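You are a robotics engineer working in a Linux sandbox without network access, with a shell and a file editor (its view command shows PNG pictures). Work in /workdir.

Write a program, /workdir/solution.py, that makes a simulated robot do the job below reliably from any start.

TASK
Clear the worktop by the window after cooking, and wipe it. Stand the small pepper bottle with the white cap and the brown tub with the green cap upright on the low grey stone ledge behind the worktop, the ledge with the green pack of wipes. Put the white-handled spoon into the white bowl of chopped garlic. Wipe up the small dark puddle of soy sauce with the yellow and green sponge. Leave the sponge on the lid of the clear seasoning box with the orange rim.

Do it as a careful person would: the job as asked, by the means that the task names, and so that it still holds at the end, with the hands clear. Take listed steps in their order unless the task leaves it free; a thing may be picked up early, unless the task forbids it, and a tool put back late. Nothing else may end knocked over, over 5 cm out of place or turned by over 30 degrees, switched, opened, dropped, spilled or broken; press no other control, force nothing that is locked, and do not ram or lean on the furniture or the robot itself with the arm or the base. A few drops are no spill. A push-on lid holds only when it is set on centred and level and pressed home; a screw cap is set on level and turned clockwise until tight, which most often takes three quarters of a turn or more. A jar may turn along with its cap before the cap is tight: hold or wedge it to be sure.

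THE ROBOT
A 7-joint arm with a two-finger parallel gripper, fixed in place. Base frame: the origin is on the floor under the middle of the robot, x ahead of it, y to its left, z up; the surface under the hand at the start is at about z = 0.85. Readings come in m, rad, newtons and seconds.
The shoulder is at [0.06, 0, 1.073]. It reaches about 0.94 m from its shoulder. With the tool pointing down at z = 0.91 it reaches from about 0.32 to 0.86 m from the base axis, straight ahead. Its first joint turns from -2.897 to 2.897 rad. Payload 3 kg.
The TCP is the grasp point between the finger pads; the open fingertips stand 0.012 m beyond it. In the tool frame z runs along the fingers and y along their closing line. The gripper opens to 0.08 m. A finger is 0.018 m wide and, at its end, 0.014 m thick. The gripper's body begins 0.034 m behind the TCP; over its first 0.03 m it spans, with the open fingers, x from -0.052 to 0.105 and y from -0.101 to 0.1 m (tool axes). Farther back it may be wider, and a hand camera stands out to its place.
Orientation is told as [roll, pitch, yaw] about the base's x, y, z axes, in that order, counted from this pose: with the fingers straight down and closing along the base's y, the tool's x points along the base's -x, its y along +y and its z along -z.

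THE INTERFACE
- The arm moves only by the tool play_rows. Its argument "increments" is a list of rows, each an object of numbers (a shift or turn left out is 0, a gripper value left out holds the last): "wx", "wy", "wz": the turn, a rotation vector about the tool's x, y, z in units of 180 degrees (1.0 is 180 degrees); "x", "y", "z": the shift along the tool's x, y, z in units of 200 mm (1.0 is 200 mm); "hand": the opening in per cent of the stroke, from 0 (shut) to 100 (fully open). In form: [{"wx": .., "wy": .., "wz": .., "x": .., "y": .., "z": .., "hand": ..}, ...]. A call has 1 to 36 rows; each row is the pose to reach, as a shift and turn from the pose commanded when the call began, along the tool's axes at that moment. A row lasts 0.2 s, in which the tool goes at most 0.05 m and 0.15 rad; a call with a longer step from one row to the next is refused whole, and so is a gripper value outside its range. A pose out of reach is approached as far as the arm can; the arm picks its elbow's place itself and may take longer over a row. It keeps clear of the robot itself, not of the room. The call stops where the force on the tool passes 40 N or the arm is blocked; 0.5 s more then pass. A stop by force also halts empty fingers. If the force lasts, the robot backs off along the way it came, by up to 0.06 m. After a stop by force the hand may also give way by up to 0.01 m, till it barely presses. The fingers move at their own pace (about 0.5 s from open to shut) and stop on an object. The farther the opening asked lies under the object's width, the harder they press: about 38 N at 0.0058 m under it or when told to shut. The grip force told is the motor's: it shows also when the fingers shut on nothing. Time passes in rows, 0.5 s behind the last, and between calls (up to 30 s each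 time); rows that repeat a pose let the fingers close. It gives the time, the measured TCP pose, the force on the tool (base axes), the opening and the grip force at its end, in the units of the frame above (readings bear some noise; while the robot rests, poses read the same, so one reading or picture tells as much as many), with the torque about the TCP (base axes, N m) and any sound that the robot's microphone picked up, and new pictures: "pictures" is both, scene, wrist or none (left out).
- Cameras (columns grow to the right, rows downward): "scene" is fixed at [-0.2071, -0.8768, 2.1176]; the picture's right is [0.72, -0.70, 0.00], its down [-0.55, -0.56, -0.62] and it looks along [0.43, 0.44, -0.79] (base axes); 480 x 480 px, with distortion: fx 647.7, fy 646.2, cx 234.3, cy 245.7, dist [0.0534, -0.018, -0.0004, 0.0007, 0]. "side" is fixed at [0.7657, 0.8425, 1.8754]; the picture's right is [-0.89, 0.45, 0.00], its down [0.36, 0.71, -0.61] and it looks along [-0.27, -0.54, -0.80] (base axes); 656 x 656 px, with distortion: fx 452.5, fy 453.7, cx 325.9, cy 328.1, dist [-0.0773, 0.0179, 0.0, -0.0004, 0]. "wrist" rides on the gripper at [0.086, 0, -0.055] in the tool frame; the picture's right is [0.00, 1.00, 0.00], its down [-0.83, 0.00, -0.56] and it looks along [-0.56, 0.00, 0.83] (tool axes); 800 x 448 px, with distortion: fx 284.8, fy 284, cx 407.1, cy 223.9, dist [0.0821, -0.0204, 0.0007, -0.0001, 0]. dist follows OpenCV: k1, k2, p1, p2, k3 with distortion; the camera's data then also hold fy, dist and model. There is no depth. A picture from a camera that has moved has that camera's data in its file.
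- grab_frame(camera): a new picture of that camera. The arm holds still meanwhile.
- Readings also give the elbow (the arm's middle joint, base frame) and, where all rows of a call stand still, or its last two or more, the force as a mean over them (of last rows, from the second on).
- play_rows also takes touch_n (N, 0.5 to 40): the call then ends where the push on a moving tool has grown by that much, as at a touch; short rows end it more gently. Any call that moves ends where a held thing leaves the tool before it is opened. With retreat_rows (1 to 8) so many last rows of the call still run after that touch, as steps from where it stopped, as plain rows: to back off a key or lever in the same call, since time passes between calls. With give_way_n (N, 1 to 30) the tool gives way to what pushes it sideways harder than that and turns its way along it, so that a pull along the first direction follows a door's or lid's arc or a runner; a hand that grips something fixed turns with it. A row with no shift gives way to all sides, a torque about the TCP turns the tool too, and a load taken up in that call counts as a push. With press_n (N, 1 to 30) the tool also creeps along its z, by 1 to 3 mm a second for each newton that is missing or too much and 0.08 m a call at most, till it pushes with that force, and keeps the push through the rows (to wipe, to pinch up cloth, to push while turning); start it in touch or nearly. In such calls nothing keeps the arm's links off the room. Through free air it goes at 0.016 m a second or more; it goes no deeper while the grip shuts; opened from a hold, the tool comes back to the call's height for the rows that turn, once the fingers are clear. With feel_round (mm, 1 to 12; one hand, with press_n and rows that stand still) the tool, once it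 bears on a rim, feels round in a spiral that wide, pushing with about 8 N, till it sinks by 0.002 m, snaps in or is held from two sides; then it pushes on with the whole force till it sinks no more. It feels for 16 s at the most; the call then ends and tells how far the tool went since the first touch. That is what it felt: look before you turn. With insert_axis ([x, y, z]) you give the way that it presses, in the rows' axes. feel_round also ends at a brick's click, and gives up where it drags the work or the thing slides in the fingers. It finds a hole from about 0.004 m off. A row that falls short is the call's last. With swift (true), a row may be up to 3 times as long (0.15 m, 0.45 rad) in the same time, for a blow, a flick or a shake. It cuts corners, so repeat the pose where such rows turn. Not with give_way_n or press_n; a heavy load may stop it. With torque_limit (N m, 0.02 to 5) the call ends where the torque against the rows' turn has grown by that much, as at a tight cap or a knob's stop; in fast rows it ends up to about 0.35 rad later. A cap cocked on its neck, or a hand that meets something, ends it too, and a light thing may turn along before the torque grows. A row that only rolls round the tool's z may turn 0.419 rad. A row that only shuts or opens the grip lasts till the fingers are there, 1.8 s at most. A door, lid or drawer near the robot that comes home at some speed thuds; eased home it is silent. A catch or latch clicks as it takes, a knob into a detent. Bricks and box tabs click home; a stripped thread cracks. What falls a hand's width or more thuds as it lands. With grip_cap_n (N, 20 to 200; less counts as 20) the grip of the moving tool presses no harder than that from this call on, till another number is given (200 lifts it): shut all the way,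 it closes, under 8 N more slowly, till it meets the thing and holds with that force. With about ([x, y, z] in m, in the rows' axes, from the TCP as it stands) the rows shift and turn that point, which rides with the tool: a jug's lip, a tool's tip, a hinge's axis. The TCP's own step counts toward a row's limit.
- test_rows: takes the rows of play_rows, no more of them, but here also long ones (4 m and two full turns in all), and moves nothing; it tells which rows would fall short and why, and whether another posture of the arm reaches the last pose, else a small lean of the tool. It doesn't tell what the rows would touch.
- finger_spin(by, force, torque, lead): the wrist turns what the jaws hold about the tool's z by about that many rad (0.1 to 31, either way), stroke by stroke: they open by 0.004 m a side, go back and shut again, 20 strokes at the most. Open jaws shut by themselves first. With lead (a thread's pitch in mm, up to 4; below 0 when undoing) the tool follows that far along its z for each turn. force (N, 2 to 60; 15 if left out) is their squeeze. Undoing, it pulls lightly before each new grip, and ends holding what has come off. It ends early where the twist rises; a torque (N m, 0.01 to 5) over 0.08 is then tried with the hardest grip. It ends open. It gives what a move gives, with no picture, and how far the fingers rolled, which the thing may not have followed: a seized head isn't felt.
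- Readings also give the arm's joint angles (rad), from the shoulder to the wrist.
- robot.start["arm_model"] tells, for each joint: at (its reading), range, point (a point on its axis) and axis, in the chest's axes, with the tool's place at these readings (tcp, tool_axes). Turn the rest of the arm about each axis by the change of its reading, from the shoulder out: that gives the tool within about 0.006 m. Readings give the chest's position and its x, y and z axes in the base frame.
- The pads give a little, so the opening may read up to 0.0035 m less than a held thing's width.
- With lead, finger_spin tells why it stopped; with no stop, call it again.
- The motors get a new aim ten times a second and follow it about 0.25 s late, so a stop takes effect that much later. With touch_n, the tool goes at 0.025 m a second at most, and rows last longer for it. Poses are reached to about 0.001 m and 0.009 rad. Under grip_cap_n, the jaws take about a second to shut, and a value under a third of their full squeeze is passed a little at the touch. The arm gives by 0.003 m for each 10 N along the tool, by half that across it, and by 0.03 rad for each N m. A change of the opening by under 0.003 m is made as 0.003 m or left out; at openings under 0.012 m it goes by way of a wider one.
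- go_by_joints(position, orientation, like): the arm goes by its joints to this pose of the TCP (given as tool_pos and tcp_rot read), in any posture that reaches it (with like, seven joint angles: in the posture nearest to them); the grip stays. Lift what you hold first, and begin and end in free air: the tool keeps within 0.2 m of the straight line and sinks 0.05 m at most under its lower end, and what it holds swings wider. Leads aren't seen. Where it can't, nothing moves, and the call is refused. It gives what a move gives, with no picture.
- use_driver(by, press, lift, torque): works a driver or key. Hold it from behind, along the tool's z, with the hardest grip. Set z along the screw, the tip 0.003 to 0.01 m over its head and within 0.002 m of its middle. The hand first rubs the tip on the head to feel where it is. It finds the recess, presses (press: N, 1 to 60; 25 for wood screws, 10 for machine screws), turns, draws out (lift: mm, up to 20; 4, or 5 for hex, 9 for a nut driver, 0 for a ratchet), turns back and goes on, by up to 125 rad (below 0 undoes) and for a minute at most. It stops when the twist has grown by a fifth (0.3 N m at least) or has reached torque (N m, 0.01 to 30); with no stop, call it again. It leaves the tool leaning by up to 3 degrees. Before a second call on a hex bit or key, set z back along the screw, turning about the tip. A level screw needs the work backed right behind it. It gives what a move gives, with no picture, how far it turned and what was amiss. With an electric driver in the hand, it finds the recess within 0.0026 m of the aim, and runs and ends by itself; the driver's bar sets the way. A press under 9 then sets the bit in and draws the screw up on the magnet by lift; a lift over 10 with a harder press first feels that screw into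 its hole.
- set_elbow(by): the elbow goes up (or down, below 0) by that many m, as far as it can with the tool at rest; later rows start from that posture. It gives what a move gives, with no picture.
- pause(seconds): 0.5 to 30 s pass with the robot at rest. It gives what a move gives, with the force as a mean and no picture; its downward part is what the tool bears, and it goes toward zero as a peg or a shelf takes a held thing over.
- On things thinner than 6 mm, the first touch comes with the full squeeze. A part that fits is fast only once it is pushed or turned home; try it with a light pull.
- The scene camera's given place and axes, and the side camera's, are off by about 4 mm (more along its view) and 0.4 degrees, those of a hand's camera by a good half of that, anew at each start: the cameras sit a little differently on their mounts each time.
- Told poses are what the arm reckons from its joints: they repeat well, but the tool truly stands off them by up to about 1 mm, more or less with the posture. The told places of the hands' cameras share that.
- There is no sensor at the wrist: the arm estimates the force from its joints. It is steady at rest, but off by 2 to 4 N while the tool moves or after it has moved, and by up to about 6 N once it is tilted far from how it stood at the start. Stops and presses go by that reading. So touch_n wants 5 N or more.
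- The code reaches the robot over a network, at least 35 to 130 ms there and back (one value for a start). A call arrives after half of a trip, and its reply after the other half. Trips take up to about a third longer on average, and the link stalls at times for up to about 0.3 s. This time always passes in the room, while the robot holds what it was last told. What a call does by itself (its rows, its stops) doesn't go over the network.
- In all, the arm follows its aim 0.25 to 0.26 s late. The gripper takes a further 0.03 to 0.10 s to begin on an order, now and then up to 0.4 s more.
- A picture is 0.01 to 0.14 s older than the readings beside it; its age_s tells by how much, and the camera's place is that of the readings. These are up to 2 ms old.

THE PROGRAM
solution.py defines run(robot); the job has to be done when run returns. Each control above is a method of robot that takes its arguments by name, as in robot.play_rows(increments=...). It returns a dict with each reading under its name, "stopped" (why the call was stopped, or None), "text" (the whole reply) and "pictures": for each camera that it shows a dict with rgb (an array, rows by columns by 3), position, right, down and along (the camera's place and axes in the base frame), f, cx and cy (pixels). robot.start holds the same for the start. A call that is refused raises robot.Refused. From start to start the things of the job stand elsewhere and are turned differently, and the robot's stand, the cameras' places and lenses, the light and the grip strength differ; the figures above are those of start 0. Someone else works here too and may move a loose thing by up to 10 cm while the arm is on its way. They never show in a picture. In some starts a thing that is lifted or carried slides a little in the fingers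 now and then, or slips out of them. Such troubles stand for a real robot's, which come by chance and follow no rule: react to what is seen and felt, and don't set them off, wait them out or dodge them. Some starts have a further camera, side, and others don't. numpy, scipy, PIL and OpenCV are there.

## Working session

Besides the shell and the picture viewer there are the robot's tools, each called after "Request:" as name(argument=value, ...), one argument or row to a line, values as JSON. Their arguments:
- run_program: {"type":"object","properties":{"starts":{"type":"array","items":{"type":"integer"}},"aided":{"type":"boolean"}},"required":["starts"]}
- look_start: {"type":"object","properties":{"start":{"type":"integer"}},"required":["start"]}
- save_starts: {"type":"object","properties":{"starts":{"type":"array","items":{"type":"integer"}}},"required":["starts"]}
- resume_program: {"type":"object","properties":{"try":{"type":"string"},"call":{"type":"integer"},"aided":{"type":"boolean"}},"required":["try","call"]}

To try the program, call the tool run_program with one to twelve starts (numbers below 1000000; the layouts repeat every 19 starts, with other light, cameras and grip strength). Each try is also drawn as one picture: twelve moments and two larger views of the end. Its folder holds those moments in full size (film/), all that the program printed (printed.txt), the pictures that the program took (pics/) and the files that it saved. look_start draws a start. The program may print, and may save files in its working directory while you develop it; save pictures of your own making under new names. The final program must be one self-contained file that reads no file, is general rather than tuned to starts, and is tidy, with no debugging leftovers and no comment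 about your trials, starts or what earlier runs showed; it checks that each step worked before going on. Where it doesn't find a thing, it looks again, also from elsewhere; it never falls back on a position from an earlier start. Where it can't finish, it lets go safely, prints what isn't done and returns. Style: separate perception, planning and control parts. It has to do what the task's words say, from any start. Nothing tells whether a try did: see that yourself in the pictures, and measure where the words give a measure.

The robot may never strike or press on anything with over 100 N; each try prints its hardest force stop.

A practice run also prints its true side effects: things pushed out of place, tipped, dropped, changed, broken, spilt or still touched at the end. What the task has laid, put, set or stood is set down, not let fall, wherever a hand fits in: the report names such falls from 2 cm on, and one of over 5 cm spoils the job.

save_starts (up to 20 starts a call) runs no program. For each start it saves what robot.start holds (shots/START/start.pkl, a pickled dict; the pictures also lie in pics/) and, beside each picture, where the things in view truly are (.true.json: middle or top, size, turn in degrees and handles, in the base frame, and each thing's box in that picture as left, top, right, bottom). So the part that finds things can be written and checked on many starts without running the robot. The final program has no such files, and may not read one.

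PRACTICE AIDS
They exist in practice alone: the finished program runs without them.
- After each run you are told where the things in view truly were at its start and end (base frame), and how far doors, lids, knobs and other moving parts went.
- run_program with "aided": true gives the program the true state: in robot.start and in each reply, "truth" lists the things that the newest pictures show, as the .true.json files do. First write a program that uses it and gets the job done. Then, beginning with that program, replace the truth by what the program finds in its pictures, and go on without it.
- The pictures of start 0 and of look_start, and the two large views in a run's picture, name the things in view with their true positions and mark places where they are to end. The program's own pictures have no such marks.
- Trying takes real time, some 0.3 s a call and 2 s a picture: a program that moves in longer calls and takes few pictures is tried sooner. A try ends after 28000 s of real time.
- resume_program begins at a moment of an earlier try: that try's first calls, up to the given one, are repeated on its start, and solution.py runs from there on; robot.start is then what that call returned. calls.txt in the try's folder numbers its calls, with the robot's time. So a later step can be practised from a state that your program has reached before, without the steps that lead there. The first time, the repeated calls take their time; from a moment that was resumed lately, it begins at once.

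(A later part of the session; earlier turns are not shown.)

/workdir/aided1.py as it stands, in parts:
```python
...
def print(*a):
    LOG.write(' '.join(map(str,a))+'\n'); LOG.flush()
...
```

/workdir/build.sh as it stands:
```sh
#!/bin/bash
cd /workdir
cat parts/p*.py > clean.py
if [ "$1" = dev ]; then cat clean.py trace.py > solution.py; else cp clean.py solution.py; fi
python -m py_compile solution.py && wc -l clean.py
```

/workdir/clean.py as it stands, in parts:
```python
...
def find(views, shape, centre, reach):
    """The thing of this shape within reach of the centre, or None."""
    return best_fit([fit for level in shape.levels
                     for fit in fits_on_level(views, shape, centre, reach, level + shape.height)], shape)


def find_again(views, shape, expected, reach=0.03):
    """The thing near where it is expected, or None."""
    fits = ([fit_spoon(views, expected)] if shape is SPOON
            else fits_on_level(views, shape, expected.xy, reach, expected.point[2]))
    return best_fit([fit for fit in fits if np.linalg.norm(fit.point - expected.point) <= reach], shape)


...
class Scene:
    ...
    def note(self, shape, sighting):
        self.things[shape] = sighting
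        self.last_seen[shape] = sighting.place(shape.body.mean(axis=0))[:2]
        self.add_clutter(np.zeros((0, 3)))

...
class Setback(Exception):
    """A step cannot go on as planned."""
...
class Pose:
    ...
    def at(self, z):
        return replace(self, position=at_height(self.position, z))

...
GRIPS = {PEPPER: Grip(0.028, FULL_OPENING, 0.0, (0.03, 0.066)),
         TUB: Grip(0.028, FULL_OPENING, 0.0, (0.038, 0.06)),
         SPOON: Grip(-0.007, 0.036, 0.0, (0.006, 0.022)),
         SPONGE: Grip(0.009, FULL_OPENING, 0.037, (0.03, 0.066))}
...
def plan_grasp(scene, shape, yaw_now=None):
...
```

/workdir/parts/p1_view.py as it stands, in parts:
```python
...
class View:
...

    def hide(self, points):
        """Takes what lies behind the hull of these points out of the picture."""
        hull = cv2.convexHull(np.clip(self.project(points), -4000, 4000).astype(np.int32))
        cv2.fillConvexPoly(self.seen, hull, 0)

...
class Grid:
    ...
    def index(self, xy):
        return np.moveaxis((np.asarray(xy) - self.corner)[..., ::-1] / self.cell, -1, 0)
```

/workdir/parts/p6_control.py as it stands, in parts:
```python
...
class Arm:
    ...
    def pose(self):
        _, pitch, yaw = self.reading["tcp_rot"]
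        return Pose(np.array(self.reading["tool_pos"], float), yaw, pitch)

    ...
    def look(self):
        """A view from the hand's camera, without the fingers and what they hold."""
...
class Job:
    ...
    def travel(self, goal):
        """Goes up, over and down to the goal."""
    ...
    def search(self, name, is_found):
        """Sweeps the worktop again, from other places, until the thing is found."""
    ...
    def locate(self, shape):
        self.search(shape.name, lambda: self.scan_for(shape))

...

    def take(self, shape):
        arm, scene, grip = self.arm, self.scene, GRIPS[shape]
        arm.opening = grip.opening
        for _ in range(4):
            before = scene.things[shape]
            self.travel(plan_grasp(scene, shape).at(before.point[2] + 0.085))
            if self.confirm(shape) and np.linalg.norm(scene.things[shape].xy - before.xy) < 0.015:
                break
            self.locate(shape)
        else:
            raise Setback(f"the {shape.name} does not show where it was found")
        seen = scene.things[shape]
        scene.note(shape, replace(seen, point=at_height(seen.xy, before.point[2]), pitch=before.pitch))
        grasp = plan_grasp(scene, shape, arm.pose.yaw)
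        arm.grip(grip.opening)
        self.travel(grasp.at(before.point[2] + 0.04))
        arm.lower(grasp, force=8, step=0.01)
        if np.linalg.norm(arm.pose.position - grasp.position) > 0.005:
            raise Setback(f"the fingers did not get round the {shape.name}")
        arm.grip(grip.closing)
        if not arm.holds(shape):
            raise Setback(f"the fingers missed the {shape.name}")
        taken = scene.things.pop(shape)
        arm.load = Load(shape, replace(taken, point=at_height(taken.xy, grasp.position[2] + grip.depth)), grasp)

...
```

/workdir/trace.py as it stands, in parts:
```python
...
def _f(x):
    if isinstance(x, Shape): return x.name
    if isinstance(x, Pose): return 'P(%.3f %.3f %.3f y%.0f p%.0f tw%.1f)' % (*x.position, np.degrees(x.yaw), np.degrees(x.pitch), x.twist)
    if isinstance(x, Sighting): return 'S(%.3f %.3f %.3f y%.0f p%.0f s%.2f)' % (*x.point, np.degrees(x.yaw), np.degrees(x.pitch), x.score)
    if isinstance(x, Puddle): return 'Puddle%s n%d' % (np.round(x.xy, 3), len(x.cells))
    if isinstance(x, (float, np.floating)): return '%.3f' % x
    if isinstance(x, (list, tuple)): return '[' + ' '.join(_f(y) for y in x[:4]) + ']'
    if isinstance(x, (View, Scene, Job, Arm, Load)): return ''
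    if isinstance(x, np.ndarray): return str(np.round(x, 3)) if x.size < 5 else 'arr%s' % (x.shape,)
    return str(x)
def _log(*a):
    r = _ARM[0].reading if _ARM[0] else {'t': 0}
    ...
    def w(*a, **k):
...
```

```bash
cd /workdir && cut -c1-190 runs/009_start14/log.txt
```

```text
    2 t   2.5 grip  0.080 -> None P(0.260 0.248 1.260 y-0 p0 tw-1.5) w0.0800 g0.0 F [-1.2 -1.  -0.5] elb1.36
   31 t  22.8 find seasoning box [0.1 0. ] 0.850 -> S(0.235 0.312 0.930 y46 p0 s0.56)
   32 t  22.8 find bowl [0.1 0. ] 0.850 -> S(0.412 0.138 0.918 y0 p0 s0.83)
   34 t  22.8 find pepper bottle [0.1 0. ] 0.850 -> S(0.313 0.242 0.959 y0 p0 s0.65)
   35 t  22.8 find tub [0.1 0. ] 0.850 -> S(0.056 0.443 0.943 y0 p0 s0.84)
   39 t  22.8 find sponge [0.1 0. ] 0.850 -> S(0.717 -0.257 0.882 y27 p0 s0.75)
   56 t  22.8 find spoon [0.235 0.312] 0.200 -> S(0.245 0.335 0.947 y209 p-1 s0.70)
   59 t  22.8 find pack of wipes [0.1 0. ] 0.850 -> S(0.263 0.536 0.940 y44 p0 s0.53)
   59 t  22.8 find_ledge S(0.263 0.536 0.940 y44 p0 s0.53) -> Ledge(edge=array([0.23018092, 0.50097275]), yaw=np.float64(0.8179332415649188))
   60 t  22.8 find_puddle [0.1 0. ] 0.850 -> Puddle[ 0.506 -0.065] n560
   68 t  22.8 sweep  -> None P(0.150 -0.293 1.270 y-63 p0 tw-0.8) w0.0800 g0.1 F [ 0.1 -0.5  1. ] elb1.25
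   68 t  22.8 attempt  <bound method Job.survey of <<run_path>.Job object at 0x7fc61183fcb0>> -> None P(0.150 -0.293 1.270 y-63 p0 tw-0.8) w0.0800 g0.1 F [ 0.1 -0.5  1. ] elb1.25
   94 t  60.8 find pepper bottle [0.313 0.242] 0.170 -> S(0.312 0.242 0.959 y0 p0 s0.92)
   96 t  60.8    clearance 0.021
   96 t  60.8 plan_grasp  spoon -> P(0.245 0.335 0.946 y209 p0 tw1.9)
   96 t  60.8    clearance 0.028
   96 t  60.8 plan_ledge_spot  tub -> P(0.179 0.651 0.950 y107 p0 tw-0.2)
   96 t  60.8    clearance 0.026
   96 t  60.8 plan_ledge_spot  pepper bottle -> P(0.511 0.450 0.966 y77 p0 tw-0.2)
   96 t  60.8    clearance 0.022
   96 t  60.8 plan_grasp  pepper bottle -> P(0.312 0.242 0.931 y135 p0 tw0.9)
  103 t  67.6 find_again pepper bottle S(0.312 0.242 0.959 y0 p0 s0.92) 0.030 -> S(0.312 0.245 0.959 y0 p0 s0.83)
  103 t  67.6    clearance 0.020
  103 t  67.6 plan_grasp  pepper bottle 2.353 -> P(0.312 0.245 0.931 y135 p0 tw0.9)
  103 t  68.7 grip  0.080 -> None P(0.312 0.243 1.044 y135 p0 tw0.9) w0.0800 g0.1 F [-0.4 -0.6  1.5] elb1.35
  107 t  73.3 lower  P(0.312 0.245 0.931 y135 p0 tw0.9) -> False P(0.313 0.245 0.932 y135 p-0 tw0.9) w0.0800 g0.0 F [ 0.2 -1.5  1.8] elb1.38
  113 t  74.5 grip  0.000 -> None P(0.313 0.245 0.932 y135 p0 tw0.9) w0.0457 g24.7 F [ 0.9 -0.6  2.1] elb1.38
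  113 t  74.5 plan_carrying_height   P(0.313 0.245 0.932 y135 p0 tw0.9) P(0.511 0.450 1.011 y77 p0 tw-0.2) -> 1.111
  137 t  83.4 lower  P(0.511 0.450 0.954 y77 p0 tw-0.2) -> True P(0.512 0.451 0.967 y77 p-0 tw-0.2) w0.0454 g24.5 F [ 0.4 -0.8  1.2] elb1.32
  139 t  84.5 grip  0.080 -> None P(0.511 0.451 0.967 y77 p-0 tw-0.2) w0.0795 g0.0 F [ 0.2 -0.7  1.1] elb1.33
  142 t  87.0 find_again pepper bottle S(0.511 0.450 0.994 y-58 p-0 s0.00) 0.030 -> S(0.513 0.452 0.994 y0 p0 s0.87)
  142 t  87.0 attempt  <function run.<locals>.<lambda> at 0x7fc610869440> -> None P(0.511 0.450 1.081 y77 p0 tw-0.2) w0.0795 g0.0 F [-0.5 -0.2 -0.2] elb1.35
  150 t  94.0 find tub [0.056 0.443] 0.170 -> S(0.058 0.443 0.943 y0 p0 s0.89)
  151 t  94.0    clearance 0.037
  151 t  94.0 plan_grasp  spoon -> P(0.245 0.335 0.946 y389 p0 tw-1.2)
  151 t  94.0    clearance 0.028
  151 t  94.0 plan_ledge_spot  tub -> P(0.179 0.651 0.950 y107 p0 tw-0.2)
  151 t  94.0    clearance 0.034
  151 t  94.0 plan_grasp  tub -> P(0.058 0.443 0.915 y165 p0 tw0.7)
  156 t  99.7 find_again tub S(0.058 0.443 0.943 y0 p0 s0.89) 0.030 -> S(0.057 0.444 0.943 y0 p0 s0.83)
  156 t  99.7    clearance 0.034
  156 t  99.7 plan_grasp  tub 2.878 -> P(0.057 0.444 0.915 y165 p0 tw0.7)
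  157 t 100.8 grip  0.080 -> None P(0.058 0.443 1.028 y165 p0 tw0.7) w0.0795 g0.1 F [-0.6 -0.5  1.6] elb1.40
  160 t 105.4 lower  P(0.057 0.444 0.915 y165 p0 tw0.7) -> False P(0.057 0.445 0.915 y165 p0 tw0.7) w0.0795 g0.0 F [-0.7 -1.6  1.9] elb1.39
  163 t 106.5 grip  0.000 -> None P(0.057 0.445 0.915 y165 p0 tw0.7) w0.0541 g25.5 F [-0.9 -1.6  1.8] elb1.39
  163 t 106.5 plan_carrying_height   P(0.057 0.445 0.915 y165 p0 tw0.7) P(0.179 0.651 0.995 y107 p0 tw-0.2) -> 1.015
  181 t 113.3 lower  P(0.179 0.651 0.938 y107 p0 tw-0.2) -> True P(0.179 0.652 0.950 y107 p0 tw-0.2) w0.0541 g25.3 F [-0.2 -0.4  2.3] elb1.31
  183 t 114.5 grip  0.080 -> None P(0.179 0.652 0.950 y107 p0 tw-0.2) w0.0800 g0.0 F [-0.1  0.   2. ] elb1.31
  186 t 117.2 find_again tub S(0.179 0.651 0.978 y-58 p-0 s0.00) 0.030 -> S(0.180 0.654 0.978 y0 p0 s0.84)
  186 t 117.2 attempt  <function run.<locals>.<lambda> at 0x7fc6108696c0> -> None P(0.179 0.651 1.065 y107 p-0 tw-0.2) w0.0800 g0.0 F [0.1 0.1 0.7] elb1.33
  193 t 124.0 find bowl [0.412 0.138] 0.170 -> S(0.410 0.136 0.918 y0 p0 s0.85)
  208 t 131.2 find spoon [0.219 0.321] 0.170 -> S(0.246 0.336 0.942 y209 p0 s0.70)
  210 t 131.2    clearance 0.037
  210 t 131.2 plan_grasp  spoon -> P(0.246 0.336 0.946 y389 p0 tw-1.2)
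  217 t 141.1 find_again spoon S(0.246 0.336 0.942 y209 p0 s0.70) 0.030 -> S(0.250 0.340 0.933 y207 p4 s0.56)
  217 t 141.1    clearance 0.037
  217 t 141.1 plan_grasp  spoon 0.499 -> P(0.250 0.340 0.946 y387 p0 tw-1.2)
  218 t 142.6 grip  0.036 -> None P(0.247 0.336 1.028 y29 p-0 tw-1.2) w0.0363 g0.1 F [ 0.  -0.7  1. ] elb1.38
  220 t 146.0 lower  P(0.250 0.340 0.946 y387 p0 tw-1.2) -> False P(0.249 0.340 0.947 y27 p-0 tw-1.2) w0.0363 g0.0 F [ 0.6 -0.5  0.8] elb1.40
  222 t 147.1 grip  0.000 -> None P(0.249 0.340 0.947 y27 p-0 tw-1.2) w0.0143 g25.2 F [ 0.7 -0.6  0.8] elb1.40
  222 t 147.1 plan_carrying_height   P(0.249 0.340 0.947 y27 p-0 tw-1.2) P(0.356 0.209 1.068 y30 p0 tw-0.8) -> 1.068
  227 t 150.3 find_again bowl S(0.410 0.136 0.918 y0 p0 s0.85) 0.130 -> S(0.414 0.136 0.918 y0 p0 s0.43)
  227 t 150.3    clearance 0.057
  227 t 150.3 plan_spoon_in_bowl   -> P(0.393 0.215 0.935 y105 p-19 tw0.6)
  227 t 150.3 plan_carrying_height   P(0.356 0.209 1.068 y30 p-0 tw-0.8) P(0.393 0.215 0.985 y105 p-19 tw0.6) -> 1.068
  236 t 157.6 lower  P(0.393 0.215 0.935 y105 p-19 tw0.6) -> False P(0.394 0.215 0.936 y105 p-19 tw0.6) w0.0144 g25.1 F [1.1 1.2 1.9] elb1.27
  239 t 158.8 grip  0.036 -> None P(0.393 0.215 0.936 y105 p-19 tw0.6) w0.0364 g0.1 F [ 0.8 -0.5  0.1] elb1.26
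  243 t 161.3 find_again spoon S(0.393 0.218 0.930 y-75 p19 s0.00) 0.030 -> S(0.395 0.219 0.920 y-75 p16 s0.62)
  243 t 161.3 attempt  <bound method Job.put_spoon_in_bowl of <<run_path>.Job object at 0x7fc61183fcb0>> -> None P(0.394 0.215 1.052 y106 p-19 tw0.6) w0.0364 g0.1 F [-1.1 -1.2 -0.4] elb1.26
  265 t 175.6 find sponge [ 0.717 -0.257] 0.170 -> S(0.716 -0.257 0.882 y27 p0 s0.79)
  266 t 175.6    clearance 0.043
  266 t 175.6 plan_grasp  sponge -> P(0.716 -0.257 0.873 y27 p0 tw0.0)
  274 t 181.8 find_again sponge S(0.716 -0.257 0.882 y27 p0 s0.79) 0.030 -> S(0.720 -0.257 0.882 y27 p0 s0.44)
  274 t 181.8    clearance 0.042
  274 t 181.8 plan_grasp  sponge 0.471 -> P(0.720 -0.257 0.873 y27 p0 tw0.0)
  275 t 183.3 grip  0.080 -> None P(0.715 -0.256 0.968 y27 p-0 tw0.0) w0.0800 g0.0 F [-0.3 -0.8  0.3] elb1.23
  281 t 187.1 lower  P(0.720 -0.257 0.873 y27 p0 tw0.0) -> False P(0.720 -0.257 0.873 y27 p0 tw0.0) w0.0800 g0.1 F [-0.3 -0.6  2.3] elb1.19
  296 t 189.7 grip  0.037 -> None P(0.720 -0.257 0.874 y27 p0 tw0.0) w0.0382 g7.3 F [-0.1  0.6  3.3] elb1.19
  296 t 189.7 plan_wipe   -> [P(0.454 -0.017 0.873 y137 p0 tw1.6) P(0.557 -0.112 0.873 y137 p0 tw1.8) P(0.563 -0.105 0.873 y137 p0 tw1.8) P(0.461 -0.009 0.873 y137 p0 tw1.6)]
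  296 t 189.7 plan_carrying_height   P(0.720 -0.257 0.874 y27 p0 tw0.0) P(0.454 -0.017 0.908 y137 p0 tw1.6) -> 0.908
  327 t 197.2 lower  P(0.454 -0.017 0.861 y137 p0 tw1.6) -> True P(0.455 -0.017 0.873 y137 p0 tw1.6) w0.0391 g7.4 F [-0.4 -0.7  2.1] elb1.26
  364 t 211.6 plan_carrying_height   P(0.456 -0.019 0.870 y137 p0 tw1.7) P(0.480 -0.041 1.030 y137 p0 tw1.7) -> 1.030
  373 t 214.6 stain_left Puddle[ 0.506 -0.065] n560 -> 0.061
  373 t 214.6 attempt  <bound method Job.wipe_puddle of <<run_path>.Job object at 0x7fc61183fcb0>> -> None P(0.480 -0.040 1.028 y137 p-0 tw1.7) w0.0389 g6.8 F [-1.6  0.2  0. ] elb1.28
  373 t 214.6 plan_carrying_height   P(0.480 -0.040 1.028 y137 p-0 tw1.7) P(0.308 0.258 1.080 y60 p0 tw-0.4) -> 1.080
  388 t 218.9 find_again seasoning box S(0.235 0.312 0.930 y46 p0 s0.56) 0.130 -> S(0.231 0.313 0.930 y47 p0 s0.34)
  388 t 218.9    clearance 0.068
  388 t 218.9 plan_sponge_on_lid  1.042 -> P(0.231 0.313 0.955 y60 p0 tw-0.7)
  388 t 218.9 plan_carrying_height   P(0.308 0.259 1.079 y60 p0 tw-0.4) P(0.231 0.313 1.000 y60 p0 tw-0.7) -> 1.079
  409 t 226.7 lower  P(0.231 0.313 0.943 y60 p0 tw-0.7) -> True P(0.231 0.314 0.954 y60 p0 tw-0.7) w0.0389 g7.7 F [-0.5 -1.3  3. ] elb1.39
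  413 t 227.8 grip  0.080 -> None P(0.231 0.313 0.954 y60 p0 tw-0.7) w0.0800 g0.0 F [-0.4  0.2  0.3] elb1.39
  420 t 230.3 find_again sponge S(0.231 0.313 0.964 y60 p-0 s0.00) 0.030 -> S(0.231 0.312 0.964 y57 p0 s0.48)
  420 t 230.3 attempt  <bound method Job.leave_sponge_on_lid of <<run_path>.Job object at 0x7fc61183fcb0>> -> None P(0.231 0.313 1.070 y60 p-0 tw-0.7) w0.0800 g0.0 F [ 0.5 -0.4 -0.3] elb1.38
  425 t 234.4 find_again pepper bottle S(0.513 0.452 0.994 y0 p0 s0.87) 0.015 -> S(0.513 0.450 0.994 y0 p0 s0.86)
  429 t 237.8 find_again tub S(0.180 0.654 0.978 y0 p0 s0.84) 0.015 -> S(0.180 0.651 0.978 y0 p0 s0.82)
  434 t 241.7 find_again spoon S(0.395 0.219 0.920 y-75 p16 s0.62) 0.015 -> S(0.394 0.214 0.928 y-76 p10 s0.69)
  438 t 243.9 find_again sponge S(0.231 0.312 0.964 y57 p0 s0.48) 0.015 -> S(0.230 0.310 0.964 y58 p0 s0.65)
  440 t 245.3 grip  0.080 -> None P(0.243 0.329 1.165 y54 p-0 tw-0.8) w0.0800 g0.1 F [-0.7 -0.8  0.5] elb1.38
  441 t 246.0 let_go  -> None P(0.243 0.329 1.165 y54 p-0 tw-0.8) w0.0800 g0.0 F [-0.7 -0.7  0.4] elb1.38
```

View /workdir/runs/009_start14/film.png

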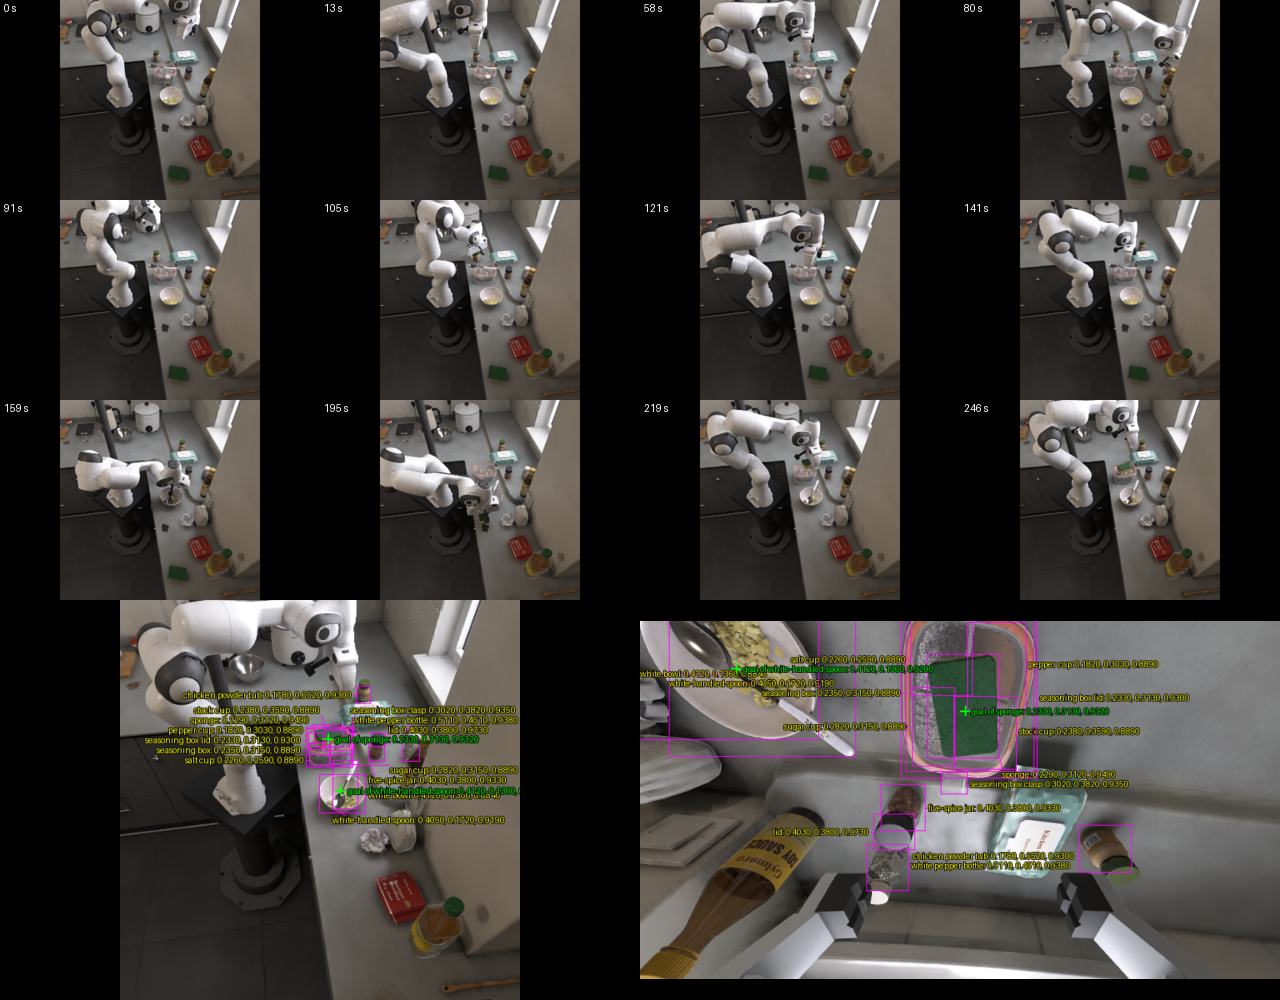

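```bash
cd /workdir && python - <<'EOF'
p='parts/p1_view.py'; s=open(p).read()
s=s.replace('''    def hide(self, points):''','''    def in_line(self, point, z):
        """The point at height z that shows at the same pixel as this one."""
        ray = point - self.position
        return self.position + ray * (z - self.position[2]) / ray[2]

    def hide(self, points):''')
open(p,'w').write(s)
p='parts/p6_control.py'; s=open(p).read()
old=s[s.index("    def take(self, shape):"):s.index("        arm.grip(grip.opening)\n        self.travel(grasp.at(")]
new='''    def come_over(self, shape):
        """Brings the hand over a thing, and follows it if it has been moved meanwhile."""
        scene = self.scene
        for _ in range(4):
            before = scene.things[shape]
            self.travel(plan_grasp(scene, shape).at(before.point[2] + 0.085))
            view = self.arm.look()
            seen = find_again([view], shape, before)
            if seen and np.linalg.norm(seen.xy - before.xy) < 0.015:
                scene.note(shape, replace(seen, point=view.in_line(seen.point, before.point[2]), pitch=before.pitch))
                return
            self.locate(shape)
        raise Setback(f"the {shape.name} does not show where it was found")

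    def take(self, shape):
        arm, scene, grip = self.arm, self.scene, GRIPS[shape]
        arm.opening = grip.opening
        self.come_over(shape)
        grasp = plan_grasp(scene, shape, arm.pose.yaw)
'''
s=s.replace(old,new).replace("self.travel(grasp.at(before.point[2] + 0.04))","self.travel(grasp.at(scene.things[shape].point[2] + 0.04))")
open(p,'w').write(s)
p='trace.py'; s=open(p).read()
s=s.replace("    return str(x)\n","    if callable(x): return getattr(x,'__name__','fn')\n    return str(x)\n")
open(p,'w').write(s)
EOF
./build.sh dev
```

```text
1147 clean.py
```

Request:
run_program(
  starts=[2,6,26,0,40,41],
)

```text
start 2: the program ran to its end; ended at 314 s after 160 calls; force stops 0; side effects: none; picture: runs/010_start2/film.png
truly, at the start (base frame, m): white pepper bottle middle [0.41, -0.01, 0.903], turned -90.0 degrees; stone ledge top [0.69, 0.33, 0.885], turned -90.0 degrees; chicken powder tub middle [0.344, 0.291, 0.895], turned -39.0 degrees; white-handled spoon middle [0.392, 0.109, 0.94], turned -123.0 degrees; white bowl middle [0.374, -0.167, 0.884], turned 112.0 degrees; sponge middle [0.299, -0.516, 0.866]; seasoning box top top [0.386, 0.106, 0.932], turned -90.0 degrees; lid middle [0.41, -0.01, 0.951], turned -90.0 degrees; lid middle [0.554, 0.034, 0.973], turned -90.0 degrees; lid middle [0.632, -0.146, 1.111], turned -125.0 degrees; seasoning box lid middle [0.386, 0.106, 0.93], turned to -0.0 degrees (shut 0.0, open 105.0); five-spice jar middle [0.554, 0.034, 0.933], turned -90.0 degrees; seasoning box clasp middle [0.484, 0.106, 0.935], turned to 88.0 degrees (shut 0.0, open 90.0); soy sauce bottle middle [0.632, -0.146, 1.001], turned -125.0 degrees; sugar cup middle [0.422, 0.074, 0.889],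 turned -90.0 degrees; salt cup middle [0.343, 0.074, 0.889], turned -90.0 degrees
truly, at the end (base frame, m): white pepper bottle middle [0.672, 0.007, 0.938], turned -151.0 degrees; stone ledge top [0.69, 0.33, 0.885], turned -90.0 degrees; chicken powder tub middle [0.584, 0.382, 0.93], turned 8.0 degrees; white-handled spoon middle [0.392, -0.135, 0.917], turned -120.0 degrees; white bowl middle [0.373, -0.17, 0.884], turned 110.0 degrees; sponge middle [0.387, 0.108, 0.949]; seasoning box top top [0.386, 0.106, 0.932], turned -90.0 degrees; seasoning box lid middle [0.386, 0.106, 0.93], turned to -0.0 degrees (shut 0.0, open 105.0); seasoning box clasp middle [0.484, 0.106, 0.935], turned to 88.0 degrees (shut 0.0, open 90.0); lid middle [0.554, 0.034, 0.973], turned -90.0 degrees; stock cup middle [0.422, 0.136, 0.889], turned -90.0 degrees; little plastic spoon middle [0.381, 0.106, 0.886], turned -142.0 degrees; sugar cup middle [0.422, 0.074, 0.889], turned -90.0 degrees; seasoning box middle [0.389, 0.106, 0.889], turned -90.0 degrees; pepper cup middle [0.343, 0.136, 0.889], turned -90.0 degrees; salt cup middle [0.343, 0.074, 0.889], turned -90.0 degrees
truly, parts that move: seasoning box lid turns from 0 (shut) to 105 (open) degrees: -0 at the start, -0 to -0 on the way, -0 at the end; seasoning box clasp turns from 0 (shut) to 90 (open) degrees: 88 at the start, 88 to 88 on the way, 88 at the end; light switch rocker turns from -7 (shut) to 7 (open) degrees: 7 at the start, 7 to 7 on the way, 7 at the end; wipes pack lid turns from 0 (shut) to 150 (open) degrees: -0 at the start, -0 to -0 on the way, -0 at the end; narrow cupboard door turns from 0 (shut) to 108 (open) degrees: 0 at the start, 0 to 0 on the way, 0 at the end; window handle turns from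 0 (shut) to 90 (open) degrees: 0 at the start, 0 to 0 on the way, 0 at the end
All done.

start 6: the program ran to its end; ended at 303 s after 155 calls; force stops 0; side effects: none; picture: runs/010_start6/film.png
truly, at the start (base frame, m): white pepper bottle middle [0.399, -0.1, 0.903], turned 3.0 degrees; stone ledge top [0.74, 0.23, 0.885], turned -90.0 degrees; chicken powder tub middle [0.38, 0.17, 0.895], turned -90.0 degrees; white-handled spoon middle [0.423, 0.053, 0.94], turned -8.0 degrees; white bowl middle [0.398, -0.257, 0.884], turned -11.0 degrees; sponge middle [0.346, -0.679, 0.866]; seasoning box top top [0.436, 0.006, 0.932], turned -90.0 degrees; lid middle [0.38, 0.17, 0.935], turned -90.0 degrees; wipes pack lid middle [0.622, 0.146, 0.951], turned to -0.0 degrees (shut 0.0, open 150.0); wipes lid frame middle [0.622, 0.147, 0.947], turned -90.0 degrees; seasoning box lid middle [0.436, 0.006, 0.93], turned to -0.0 degrees (shut 0.0, open 105.0); kitchen wipes pack middle [0.62, 0.147, 0.915]; pepper cup middle [0.393, 0.036, 0.889], turned -90.0 degrees; seasoning box clasp middle [0.534, 0.006, 0.935], turned to 88.0 degrees (shut 0.0, open 90.0); stock cup middle [0.472, 0.036, 0.889], turned -90.0 degrees; little plastic spoon middle [0.431, 0.006, 0.886], turned -142.0 degrees
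truly, at the end (base frame, m): white pepper bottle middle [0.701, -0.032, 0.938], turned -28.0 degrees; stone ledge top [0.74, 0.23, 0.885], turned -90.0 degrees; chicken powder tub middle [0.636, 0.284, 0.93], turned 32.0 degrees; white-handled spoon middle [0.387, -0.217, 0.914], turned -75.0 degrees; white bowl middle [0.398, -0.257, 0.884], turned -11.0 degrees; sponge middle [0.438, 0.009, 0.949]; seasoning box top top [0.436, 0.006, 0.932], turned -90.0 degrees; seasoning box lid middle [0.436, 0.006, 0.93], turned to -0.0 degrees (shut 0.0, open 105.0); seasoning box clasp middle [0.534, 0.006, 0.935], turned to 88.0 degrees (shut 0.0, open 90.0); lid middle [0.603, -0.067, 0.973], turned -90.0 degrees; stock cup middle [0.472, 0.036, 0.889], turned -90.0 degrees; sugar cup middle [0.472, -0.026, 0.889], turned -90.0 degrees; five-spice jar middle [0.603, -0.067, 0.933], turned -90.0 degrees; seasoning box middle [0.438, 0.006, 0.889], turned -90.0 degrees; pepper cup middle [0.393, 0.036, 0.889], turned -90.0 degrees; salt cup middle [0.393, -0.026, 0.889], turned -90.0 degrees
truly, parts that move: wipes pack lid turns from 0 (shut) to 150 (open) degrees: -0 at the start, -0 to -0 on the way, -0 at the end; seasoning box lid turns from 0 (shut) to 105 (open) degrees: -0 at the start, -0 to -0 on the way, -0 at the end; seasoning box clasp turns from 0 (shut) to 90 (open) degrees: 88 at the start, 88 to 88 on the way, 88 at the end; light switch rocker turns from -7 (shut) to 7 (open) degrees: 7 at the start, 7 to 7 on the way, 7 at the end; hob power key slides from 0 (shut) to 2 (open) mm: -0 at the start, -0 to -0 on the way, -0 at the end; narrow cupboard door turns from 0 (shut) to 108 (open) degrees: 0 at the start, 0 to 0 on the way, 0 at the end
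All done.

start 26: the program ran to its end; ended at 270 s after 135 calls; force stops 0; side effects: none; picture: runs/010_start26/film.png
truly, at the start (base frame, m): white pepper bottle middle [0.392, 0.314, 0.903], turned -46.0 degrees; stone ledge top [0.325, 0.721, 0.885], turned -45.0 degrees; chicken powder tub middle [0.118, 0.472, 0.895], turned -103.0 degrees; white-handled spoon middle [0.265, 0.354, 0.94], turned -8.0 degrees; white bowl middle [0.36, 0.156, 0.884], turned -45.0 degrees; sponge middle [0.707, -0.151, 0.866]; seasoning box top top [0.268, 0.348, 0.932], turned -45.0 degrees; lid middle [0.621, 0.344, 1.111], turned -80.0 degrees; lid middle [0.392, 0.314, 0.951], turned -46.0 degrees; lid middle [0.438, 0.415, 0.973], turned -45.0 degrees; soy sauce bottle middle [0.621, 0.344, 1.001], turned -80.0 degrees; five-spice jar middle [0.438, 0.415, 0.933], turned -45.0 degrees; seasoning box clasp middle [0.338, 0.418, 0.935], turned to 88.0 degrees (shut 0.0, open 90.0); seasoning box lid middle [0.268, 0.348, 0.93], turned to -0.0 degrees (shut 0.0, open 105.0); light switch rocker middle [0.676, 0.244, 0.967], turned to 7.0 degrees (shut -7.0, open 7.0); sugar cup middle [0.317, 0.351, 0.889], turned -45.0 degrees
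truly, at the end (base frame, m): white pepper bottle middle [0.558, 0.471, 0.938], turned -75.0 degrees; stone ledge top [0.325, 0.721, 0.885], turned -45.0 degrees; chicken powder tub middle [0.212, 0.688, 0.93], turned -161.0 degrees; white-handled spoon middle [0.323, 0.178, 0.914], turned -30.0 degrees; white bowl middle [0.36, 0.156, 0.884], turned -45.0 degrees; sponge middle [0.266, 0.352, 0.949]; seasoning box top top [0.268, 0.348, 0.932], turned -45.0 degrees; seasoning box lid middle [0.268, 0.348, 0.93], turned to -0.0 degrees (shut 0.0, open 105.0); seasoning box clasp middle [0.338, 0.418, 0.935], turned to 88.0 degrees (shut 0.0, open 90.0); lid middle [0.438, 0.415, 0.973], turned -45.0 degrees; stock cup middle [0.273, 0.395, 0.889], turned -45.0 degrees; little plastic spoon middle [0.265, 0.344, 0.886], turned -97.0 degrees; sugar cup middle [0.317, 0.351, 0.889], turned -45.0 degrees; seasoning box middle [0.27, 0.35, 0.889], turned -45.0 degrees; pepper cup middle [0.217, 0.339, 0.889], turned -45.0 degrees; five-spice jar middle [0.438, 0.415, 0.933], turned -45.0 degrees
truly, parts that move: seasoning box clasp turns from 0 (shut) to 90 (open) degrees: 88 at the start, 88 to 88 on the way, 88 at the end; seasoning box lid turns from 0 (shut) to 105 (open) degrees: -0 at the start, -0 to -0 on the way, -0 at the end; light switch rocker turns from -7 (shut) to 7 (open) degrees: 7 at the start, 7 to 7 on the way, 7 at the end; wipes pack lid turns from 0 (shut) to 150 (open) degrees: -0 at the start, -0 to -0 on the way, -0 at the end; narrow cupboard door turns from 0 (shut) to 108 (open) degrees: 0 at the start, 0 to 0 on the way, 0 at the end; window handle turns from 0 (shut) to 90 (open) degrees: 0 at the start, 0 to 0 on the way, 0 at the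 end
All done.

start 0: the program ran to its end; ended at 286 s after 135 calls; force stops 0; side effects: none; picture: runs/010_start0/film.png
truly, at the start (base frame, m): white pepper bottle middle [0.45, -0.131, 0.903], turned -42.0 degrees; stone ledge top [0.74, 0.23, 0.885], turned -90.0 degrees; chicken powder tub middle [0.411, 0.188, 0.895], turned 97.0 degrees; white-handled spoon middle [0.448, 0.044, 0.934], turned 91.0 degrees; white bowl middle [0.442, -0.291, 0.884], turned -80.0 degrees; sponge middle [0.377, -0.697, 0.866]; seasoning box top top [0.436, 0.006, 0.932], turned -90.0 degrees; lid middle [0.411, 0.188, 0.935], turned 97.0 degrees; wipes pack lid middle [0.622, 0.146, 0.951], turned to -0.0 degrees (shut 0.0, open 150.0); wipes lid frame middle [0.622, 0.147, 0.947], turned -90.0 degrees; seasoning box lid middle [0.436, 0.006, 0.93], turned to -0.0 degrees (shut 0.0, open 105.0); seasoning box clasp middle [0.534, 0.006, 0.935], turned to 88.0 degrees (shut 0.0, open 90.0); kitchen wipes pack middle [0.62, 0.147, 0.915]; pepper cup middle [0.393, 0.036, 0.889], turned -90.0 degrees; stock cup middle [0.472, 0.036, 0.889], turned -90.0 degrees; little plastic spoon middle [0.431, 0.006, 0.886], turned -142.0 degrees
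truly, at the end (base frame, m): white pepper bottle middle [0.702, -0.095, 0.938], turned -85.0 degrees; stone ledge top [0.74, 0.23, 0.885], turned -90.0 degrees; chicken powder tub middle [0.633, 0.304, 0.93], turned 23.0 degrees; white-handled spoon middle [0.441, -0.249, 0.914], turned -89.0 degrees; white bowl middle [0.442, -0.291, 0.884], turned -80.0 degrees; sponge middle [0.435, 0.01, 0.949]; seasoning box top top [0.436, 0.006, 0.932], turned -90.0 degrees; seasoning box lid middle [0.436, 0.006, 0.93], turned to -0.0 degrees (shut 0.0, open 105.0); seasoning box clasp middle [0.534, 0.006, 0.935], turned to 88.0 degrees (shut 0.0, open 90.0); lid middle [0.603, -0.067, 0.973], turned -90.0 degrees; stock cup middle [0.472, 0.036, 0.889], turned -90.0 degrees; sugar cup middle [0.472, -0.026, 0.889], turned -90.0 degrees; seasoning box middle [0.439, 0.006, 0.889], turned -90.0 degrees; five-spice jar middle [0.603, -0.067, 0.933], turned -90.0 degrees; pepper cup middle [0.393, 0.036, 0.889], turned -90.0 degrees; salt cup middle [0.393, -0.026, 0.889], turned -90.0 degrees
truly, parts that move: wipes pack lid turns from 0 (shut) to 150 (open) degrees: -0 at the start, -0 to -0 on the way, -0 at the end; seasoning box lid turns from 0 (shut) to 105 (open) degrees: -0 at the start, -0 to -0 on the way, -0 at the end; seasoning box clasp turns from 0 (shut) to 90 (open) degrees: 88 at the start, 88 to 88 on the way, 88 at the end; light switch rocker turns from -7 (shut) to 7 (open) degrees: 7 at the start, 7 to 7 on the way, 7 at the end; narrow cupboard door turns from 0 (shut) to 108 (open) degrees: 0 at the start, 0 to 0 on the way, 0 at the end
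All done.

start 40: the program ran to its end; ended at 242 s after 128 calls; force stops 0; side effects: none; picture: runs/010_start40/film.png
truly, at the start (base frame, m): white pepper bottle middle [0.41, -0.01, 0.903], turned -90.0 degrees; stone ledge top [0.69, 0.33, 0.885], turned -90.0 degrees; chicken powder tub middle [0.344, 0.291, 0.895], turned -39.0 degrees; white-handled spoon middle [0.392, 0.109, 0.94], turned -123.0 degrees; white bowl middle [0.374, -0.167, 0.884], turned 112.0 degrees; sponge middle [0.299, -0.516, 0.866]; seasoning box top top [0.386, 0.106, 0.932], turned -90.0 degrees; seasoning box clasp middle [0.484, 0.106, 0.935], turned to 88.0 degrees (shut 0.0, open 90.0); lid middle [0.554, 0.034, 0.973], turned -90.0 degrees; wipes pack lid middle [0.572, 0.246, 0.951], turned to -0.0 degrees (shut 0.0, open 150.0); wipes lid frame middle [0.572, 0.247, 0.947], turned -90.0 degrees; seasoning box lid middle [0.386, 0.106, 0.93], turned to -0.0 degrees (shut 0.0, open 105.0); lid middle [0.41, -0.01, 0.951], turned -90.0 degrees; kitchen wipes pack middle [0.57, 0.247, 0.915]; five-spice jar middle [0.554, 0.034, 0.933], turned -90.0 degrees; stock cup middle [0.422, 0.136, 0.889], turned -90.0 degrees
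truly, at the end (base frame, m): white pepper bottle middle [0.676, 0.071, 0.938], turned -124.0 degrees; chicken powder tub middle [0.586, 0.386, 0.93], turned -6.0 degrees; white-handled spoon middle [0.391, -0.137, 0.918], turned -120.0 degrees; white bowl middle [0.372, -0.17, 0.884], turned 112.0 degrees; sponge middle [0.387, 0.107, 0.949]; seasoning box top top [0.386, 0.106, 0.932], turned -90.0 degrees; seasoning box lid middle [0.386, 0.106, 0.93], turned to -0.0 degrees (shut 0.0, open 105.0); seasoning box clasp middle [0.484, 0.107, 0.935], turned to 88.0 degrees (shut 0.0, open 90.0); lid middle [0.554, 0.034, 0.973], turned -90.0 degrees; stock cup middle [0.422, 0.136, 0.889], turned -90.0 degrees; sugar cup middle [0.422, 0.074, 0.889], turned -90.0 degrees; seasoning box middle [0.389, 0.107, 0.889], turned -90.0 degrees; pepper cup middle [0.343, 0.136, 0.889], turned -90.0 degrees; salt cup middle [0.343, 0.074, 0.889], turned -90.0 degrees; five-spice jar middle [0.554, 0.034, 0.933], turned -90.0 degrees; wipes pack lid middle [0.572, 0.246, 0.951], turned to -0.0 degrees (shut 0.0, open 150.0)
truly, parts that move: seasoning box clasp turns from 0 (shut) to 90 (open) degrees: 88 at the start, 88 to 88 on the way, 88 at the end; wipes pack lid turns from 0 (shut) to 150 (open) degrees: -0 at the start, -0 to -0 on the way, -0 at the end; seasoning box lid turns from 0 (shut) to 105 (open) degrees: -0 at the start, -0 to -0 on the way, -0 at the end; light switch rocker turns from -7 (shut) to 7 (open) degrees: 7 at the start, 7 to 7 on the way, 7 at the end; narrow cupboard door turns from 0 (shut) to 108 (open) degrees: 0 at the start, 0 to 0 on the way, 0 at the end; window handle turns from 0 (shut) to 90 (open) degrees: 0 at the start, 0 to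 0 on the way, 0 at the end
All done.

start 41: the program ran to its end; ended at 253 s after 129 calls; force stops 0; side effects: none; picture: runs/010_start41/film.png
truly, at the start (base frame, m): white pepper bottle middle [0.439, -0.069, 0.903], turned 156.0 degrees; stone ledge top [0.74, 0.28, 0.885], turned -90.0 degrees; chicken powder tub middle [0.366, 0.221, 0.895], turned 114.0 degrees; white-handled spoon middle [0.471, 0.124, 0.934], turned 78.0 degrees; white bowl middle [0.449, -0.221, 0.884], turned -14.0 degrees; sponge middle [0.377, -0.623, 0.866]; seasoning box top top [0.436, 0.056, 0.932], turned -90.0 degrees; lid middle [0.366, 0.221, 0.935], turned 114.0 degrees; wipes pack lid middle [0.622, 0.196, 0.95], turned to -0.0 degrees (shut 0.0, open 150.0); wipes lid frame middle [0.622, 0.197, 0.947], turned -90.0 degrees; seasoning box lid middle [0.436, 0.056, 0.93], turned to -0.0 degrees (shut 0.0, open 105.0); kitchen wipes pack middle [0.62, 0.197, 0.915]; seasoning box clasp middle [0.534, 0.056, 0.935], turned to 88.0 degrees (shut 0.0, open 90.0); pepper cup middle [0.393, 0.086, 0.889], turned -90.0 degrees; stock cup middle [0.472, 0.086, 0.889], turned -90.0 degrees; little plastic spoon middle [0.431, 0.056, 0.886], turned -142.0 degrees
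truly, at the end (base frame, m): white pepper bottle middle [0.727, -0.043, 0.938], turned 114.0 degrees; stone ledge top [0.74, 0.28, 0.885], turned -90.0 degrees; chicken powder tub middle [0.634, 0.333, 0.93], turned 116.0 degrees; white-handled spoon middle [0.449, -0.182, 0.916], turned -89.0 degrees; white bowl middle [0.449, -0.222, 0.884], turned -15.0 degrees; sponge middle [0.438, 0.057, 0.949]; seasoning box top top [0.436, 0.056, 0.932], turned -90.0 degrees; seasoning box lid middle [0.436, 0.056, 0.93], turned to -0.0 degrees (shut 0.0, open 105.0); seasoning box clasp middle [0.534, 0.056, 0.935], turned to 88.0 degrees (shut 0.0, open 90.0); lid middle [0.603, -0.017, 0.973], turned -90.0 degrees; sugar cup middle [0.472, 0.024, 0.889], turned -90.0 degrees; stock cup middle [0.472, 0.086, 0.889], turned -90.0 degrees; seasoning box middle [0.439, 0.056, 0.889], turned -90.0 degrees; five-spice jar middle [0.603, -0.017, 0.933], turned -90.0 degrees; salt cup middle [0.393, 0.024, 0.889], turned -90.0 degrees; pepper cup middle [0.393, 0.086, 0.889], turned -90.0 degrees
truly, parts that move: wipes pack lid turns from 0 (shut) to 150 (open) degrees: -0 at the start, -0 to -0 on the way, -0 at the end; seasoning box lid turns from 0 (shut) to 105 (open) degrees: -0 at the start, -0 to -0 on the way, -0 at the end; seasoning box clasp turns from 0 (shut) to 90 (open) degrees: 88 at the start, 88 to 88 on the way, 88 at the end; light switch rocker turns from -7 (shut) to 7 (open) degrees: 7 at the start, 7 to 7 on the way, 7 at the end; narrow cupboard door turns from 0 (shut) to 108 (open) degrees: 0 at the start, 0 to 0 on the way, 0 at the end; window handle turns from 0 (shut) to 90 (open) degrees: 0 at the start, 0 to 0 on the way, 0 at the end
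All done.
```

```bash
cd /workdir && cat > summ.py <<'EOF'
import sys,glob,re
for d in sorted(glob.glob(sys.argv[1]+'*'),key=lambda d:int(d.split('start')[-1])):
    L=open(d+'/log.txt').read().split('\n'); print('==',d,L[-2][:14], open(d+'/printed.txt').read().strip()[:200])
    sc=[];cl=[];st=[];lo=[]
    for l in L:
        if re.search(r'!!|STOP|WIDTH|SHORT|LOWELBOW|SOUND|Traceback',l) or (re.search(r' find\w* ',l) and l.endswith('None')): print('  ',l[6:200])
        m=re.search(r' find(_again)? (\w\w\w\w?).*s(\d\.\d\d)\)$',l)
        if m and float(m[3])<0.46: sc.append(m[2]+('+' if m[1] else '')+m[3])
        m=re.search(r'clearance (\S+)',l)
        if m and float(m[1])<0.01: cl.append(m[1])
        m=re.search(r'stain_left.*-> (\S+)',l)
        if m: st.append(m[1])
        m=re.search(r'lower  P\(\S+ \S+ (\S+).*-> (\w)\w+ P\(\S+ \S+ (\S+).* w(\S+)',l)
        if m and float(m[4])<0.07 and abs(float(m[4])-0.036)>0.0008: lo.append('%s%+.0f/w%.0f'%(m[2],1000*(float(m[3])-float(m[1])),1000*float(m[4])))
    print('   low',*sc,'| clear',*cl,'| stain',*st,'| lower',*lo)
EOF
python summ.py runs/010
```

```text
== runs/010_start0   509 t 286.4  All done.
   t 184.1   SHORT P(0.381 -0.704 1.165 y-62 p0 tw-0.8) P(0.402 -0.657 1.164 y-61 p0 tw-0.8)
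   t 190.2   SHORT P(0.377 -0.698 0.967 y292 p0 tw-0.9) P(0.319 -0.694 1.165 y-61 p-0 tw-0.7)
   t 193.2   SHORT P(0.376 -0.698 0.922 y292 p0 tw-0.9) P(0.321 -0.694 1.165 y-62 p-0 tw-0.7)
   low seas+0.40 | clear | stain 0.083 0.027 | lower T+12/w53 T+12/w54 F+0/w14 T+14/w39 T+11/w38 T+10/w38
== runs/010_start2   604 t 313.4  All done.
   t 216.4   STOP stopped in row 4: the held thing left the tool; the commanded pose is now the measured one P(0.313 -0.420 0.954 y77 p0 tw1.5)
   low bowl+0.41 seas+0.37 | clear | stain 0.042 | lower T+11/w45 T+12/w54 F+0/w14 T+12/w38 T+4/w38 T+13/w38 T+10/w38
== runs/010_start6   572 t 302.9  All done.
   t 152.2   STOP stopped in row 5: the held thing left the tool; the commanded pose is now the measured one P(0.379 0.058 1.064 y-8 p0 tw-1.1)
   t 152.2   WIDTH 0.0138 > 0.0000 g27.8 P(0.379 0.058 1.064 y-8 p0 tw-1.1)
   t 209.2   SHORT P(0.353 -0.695 1.165 y-63 p0 tw-0.8) P(0.354 -0.683 1.164 y-63 p-0 tw-0.8)
   low seas+0.38 | clear | stain 0.072 0.022 | lower T+15/w44 T+13/w54 F+0/w14 T+12/w39 T+11/w39 T+13/w39
== runs/010_start26   512 t 270.4  All done.
   low seas+0.40 | clear 0.005 0.002 | stain 0.076 0.035 | lower T+12/w54 T+13/w54 F+0/w14 T+11/w39 T+10/w39 T+11/w39
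== runs/010_start40   460 t 242.0  All done.
   low bowl+0.43 seas+0.38 | clear | stain 0.069 | lower T+12/w46 T+13/w54 F+0/w14 T+11/w38 T+8/w38
== runs/010_start41   473 t 252.5  All done.
   low seas+0.40 | clear | stain 0.057 | lower T+12/w46 T+13/w54 F+0/w14 T+12/w38 T+9/w39
```

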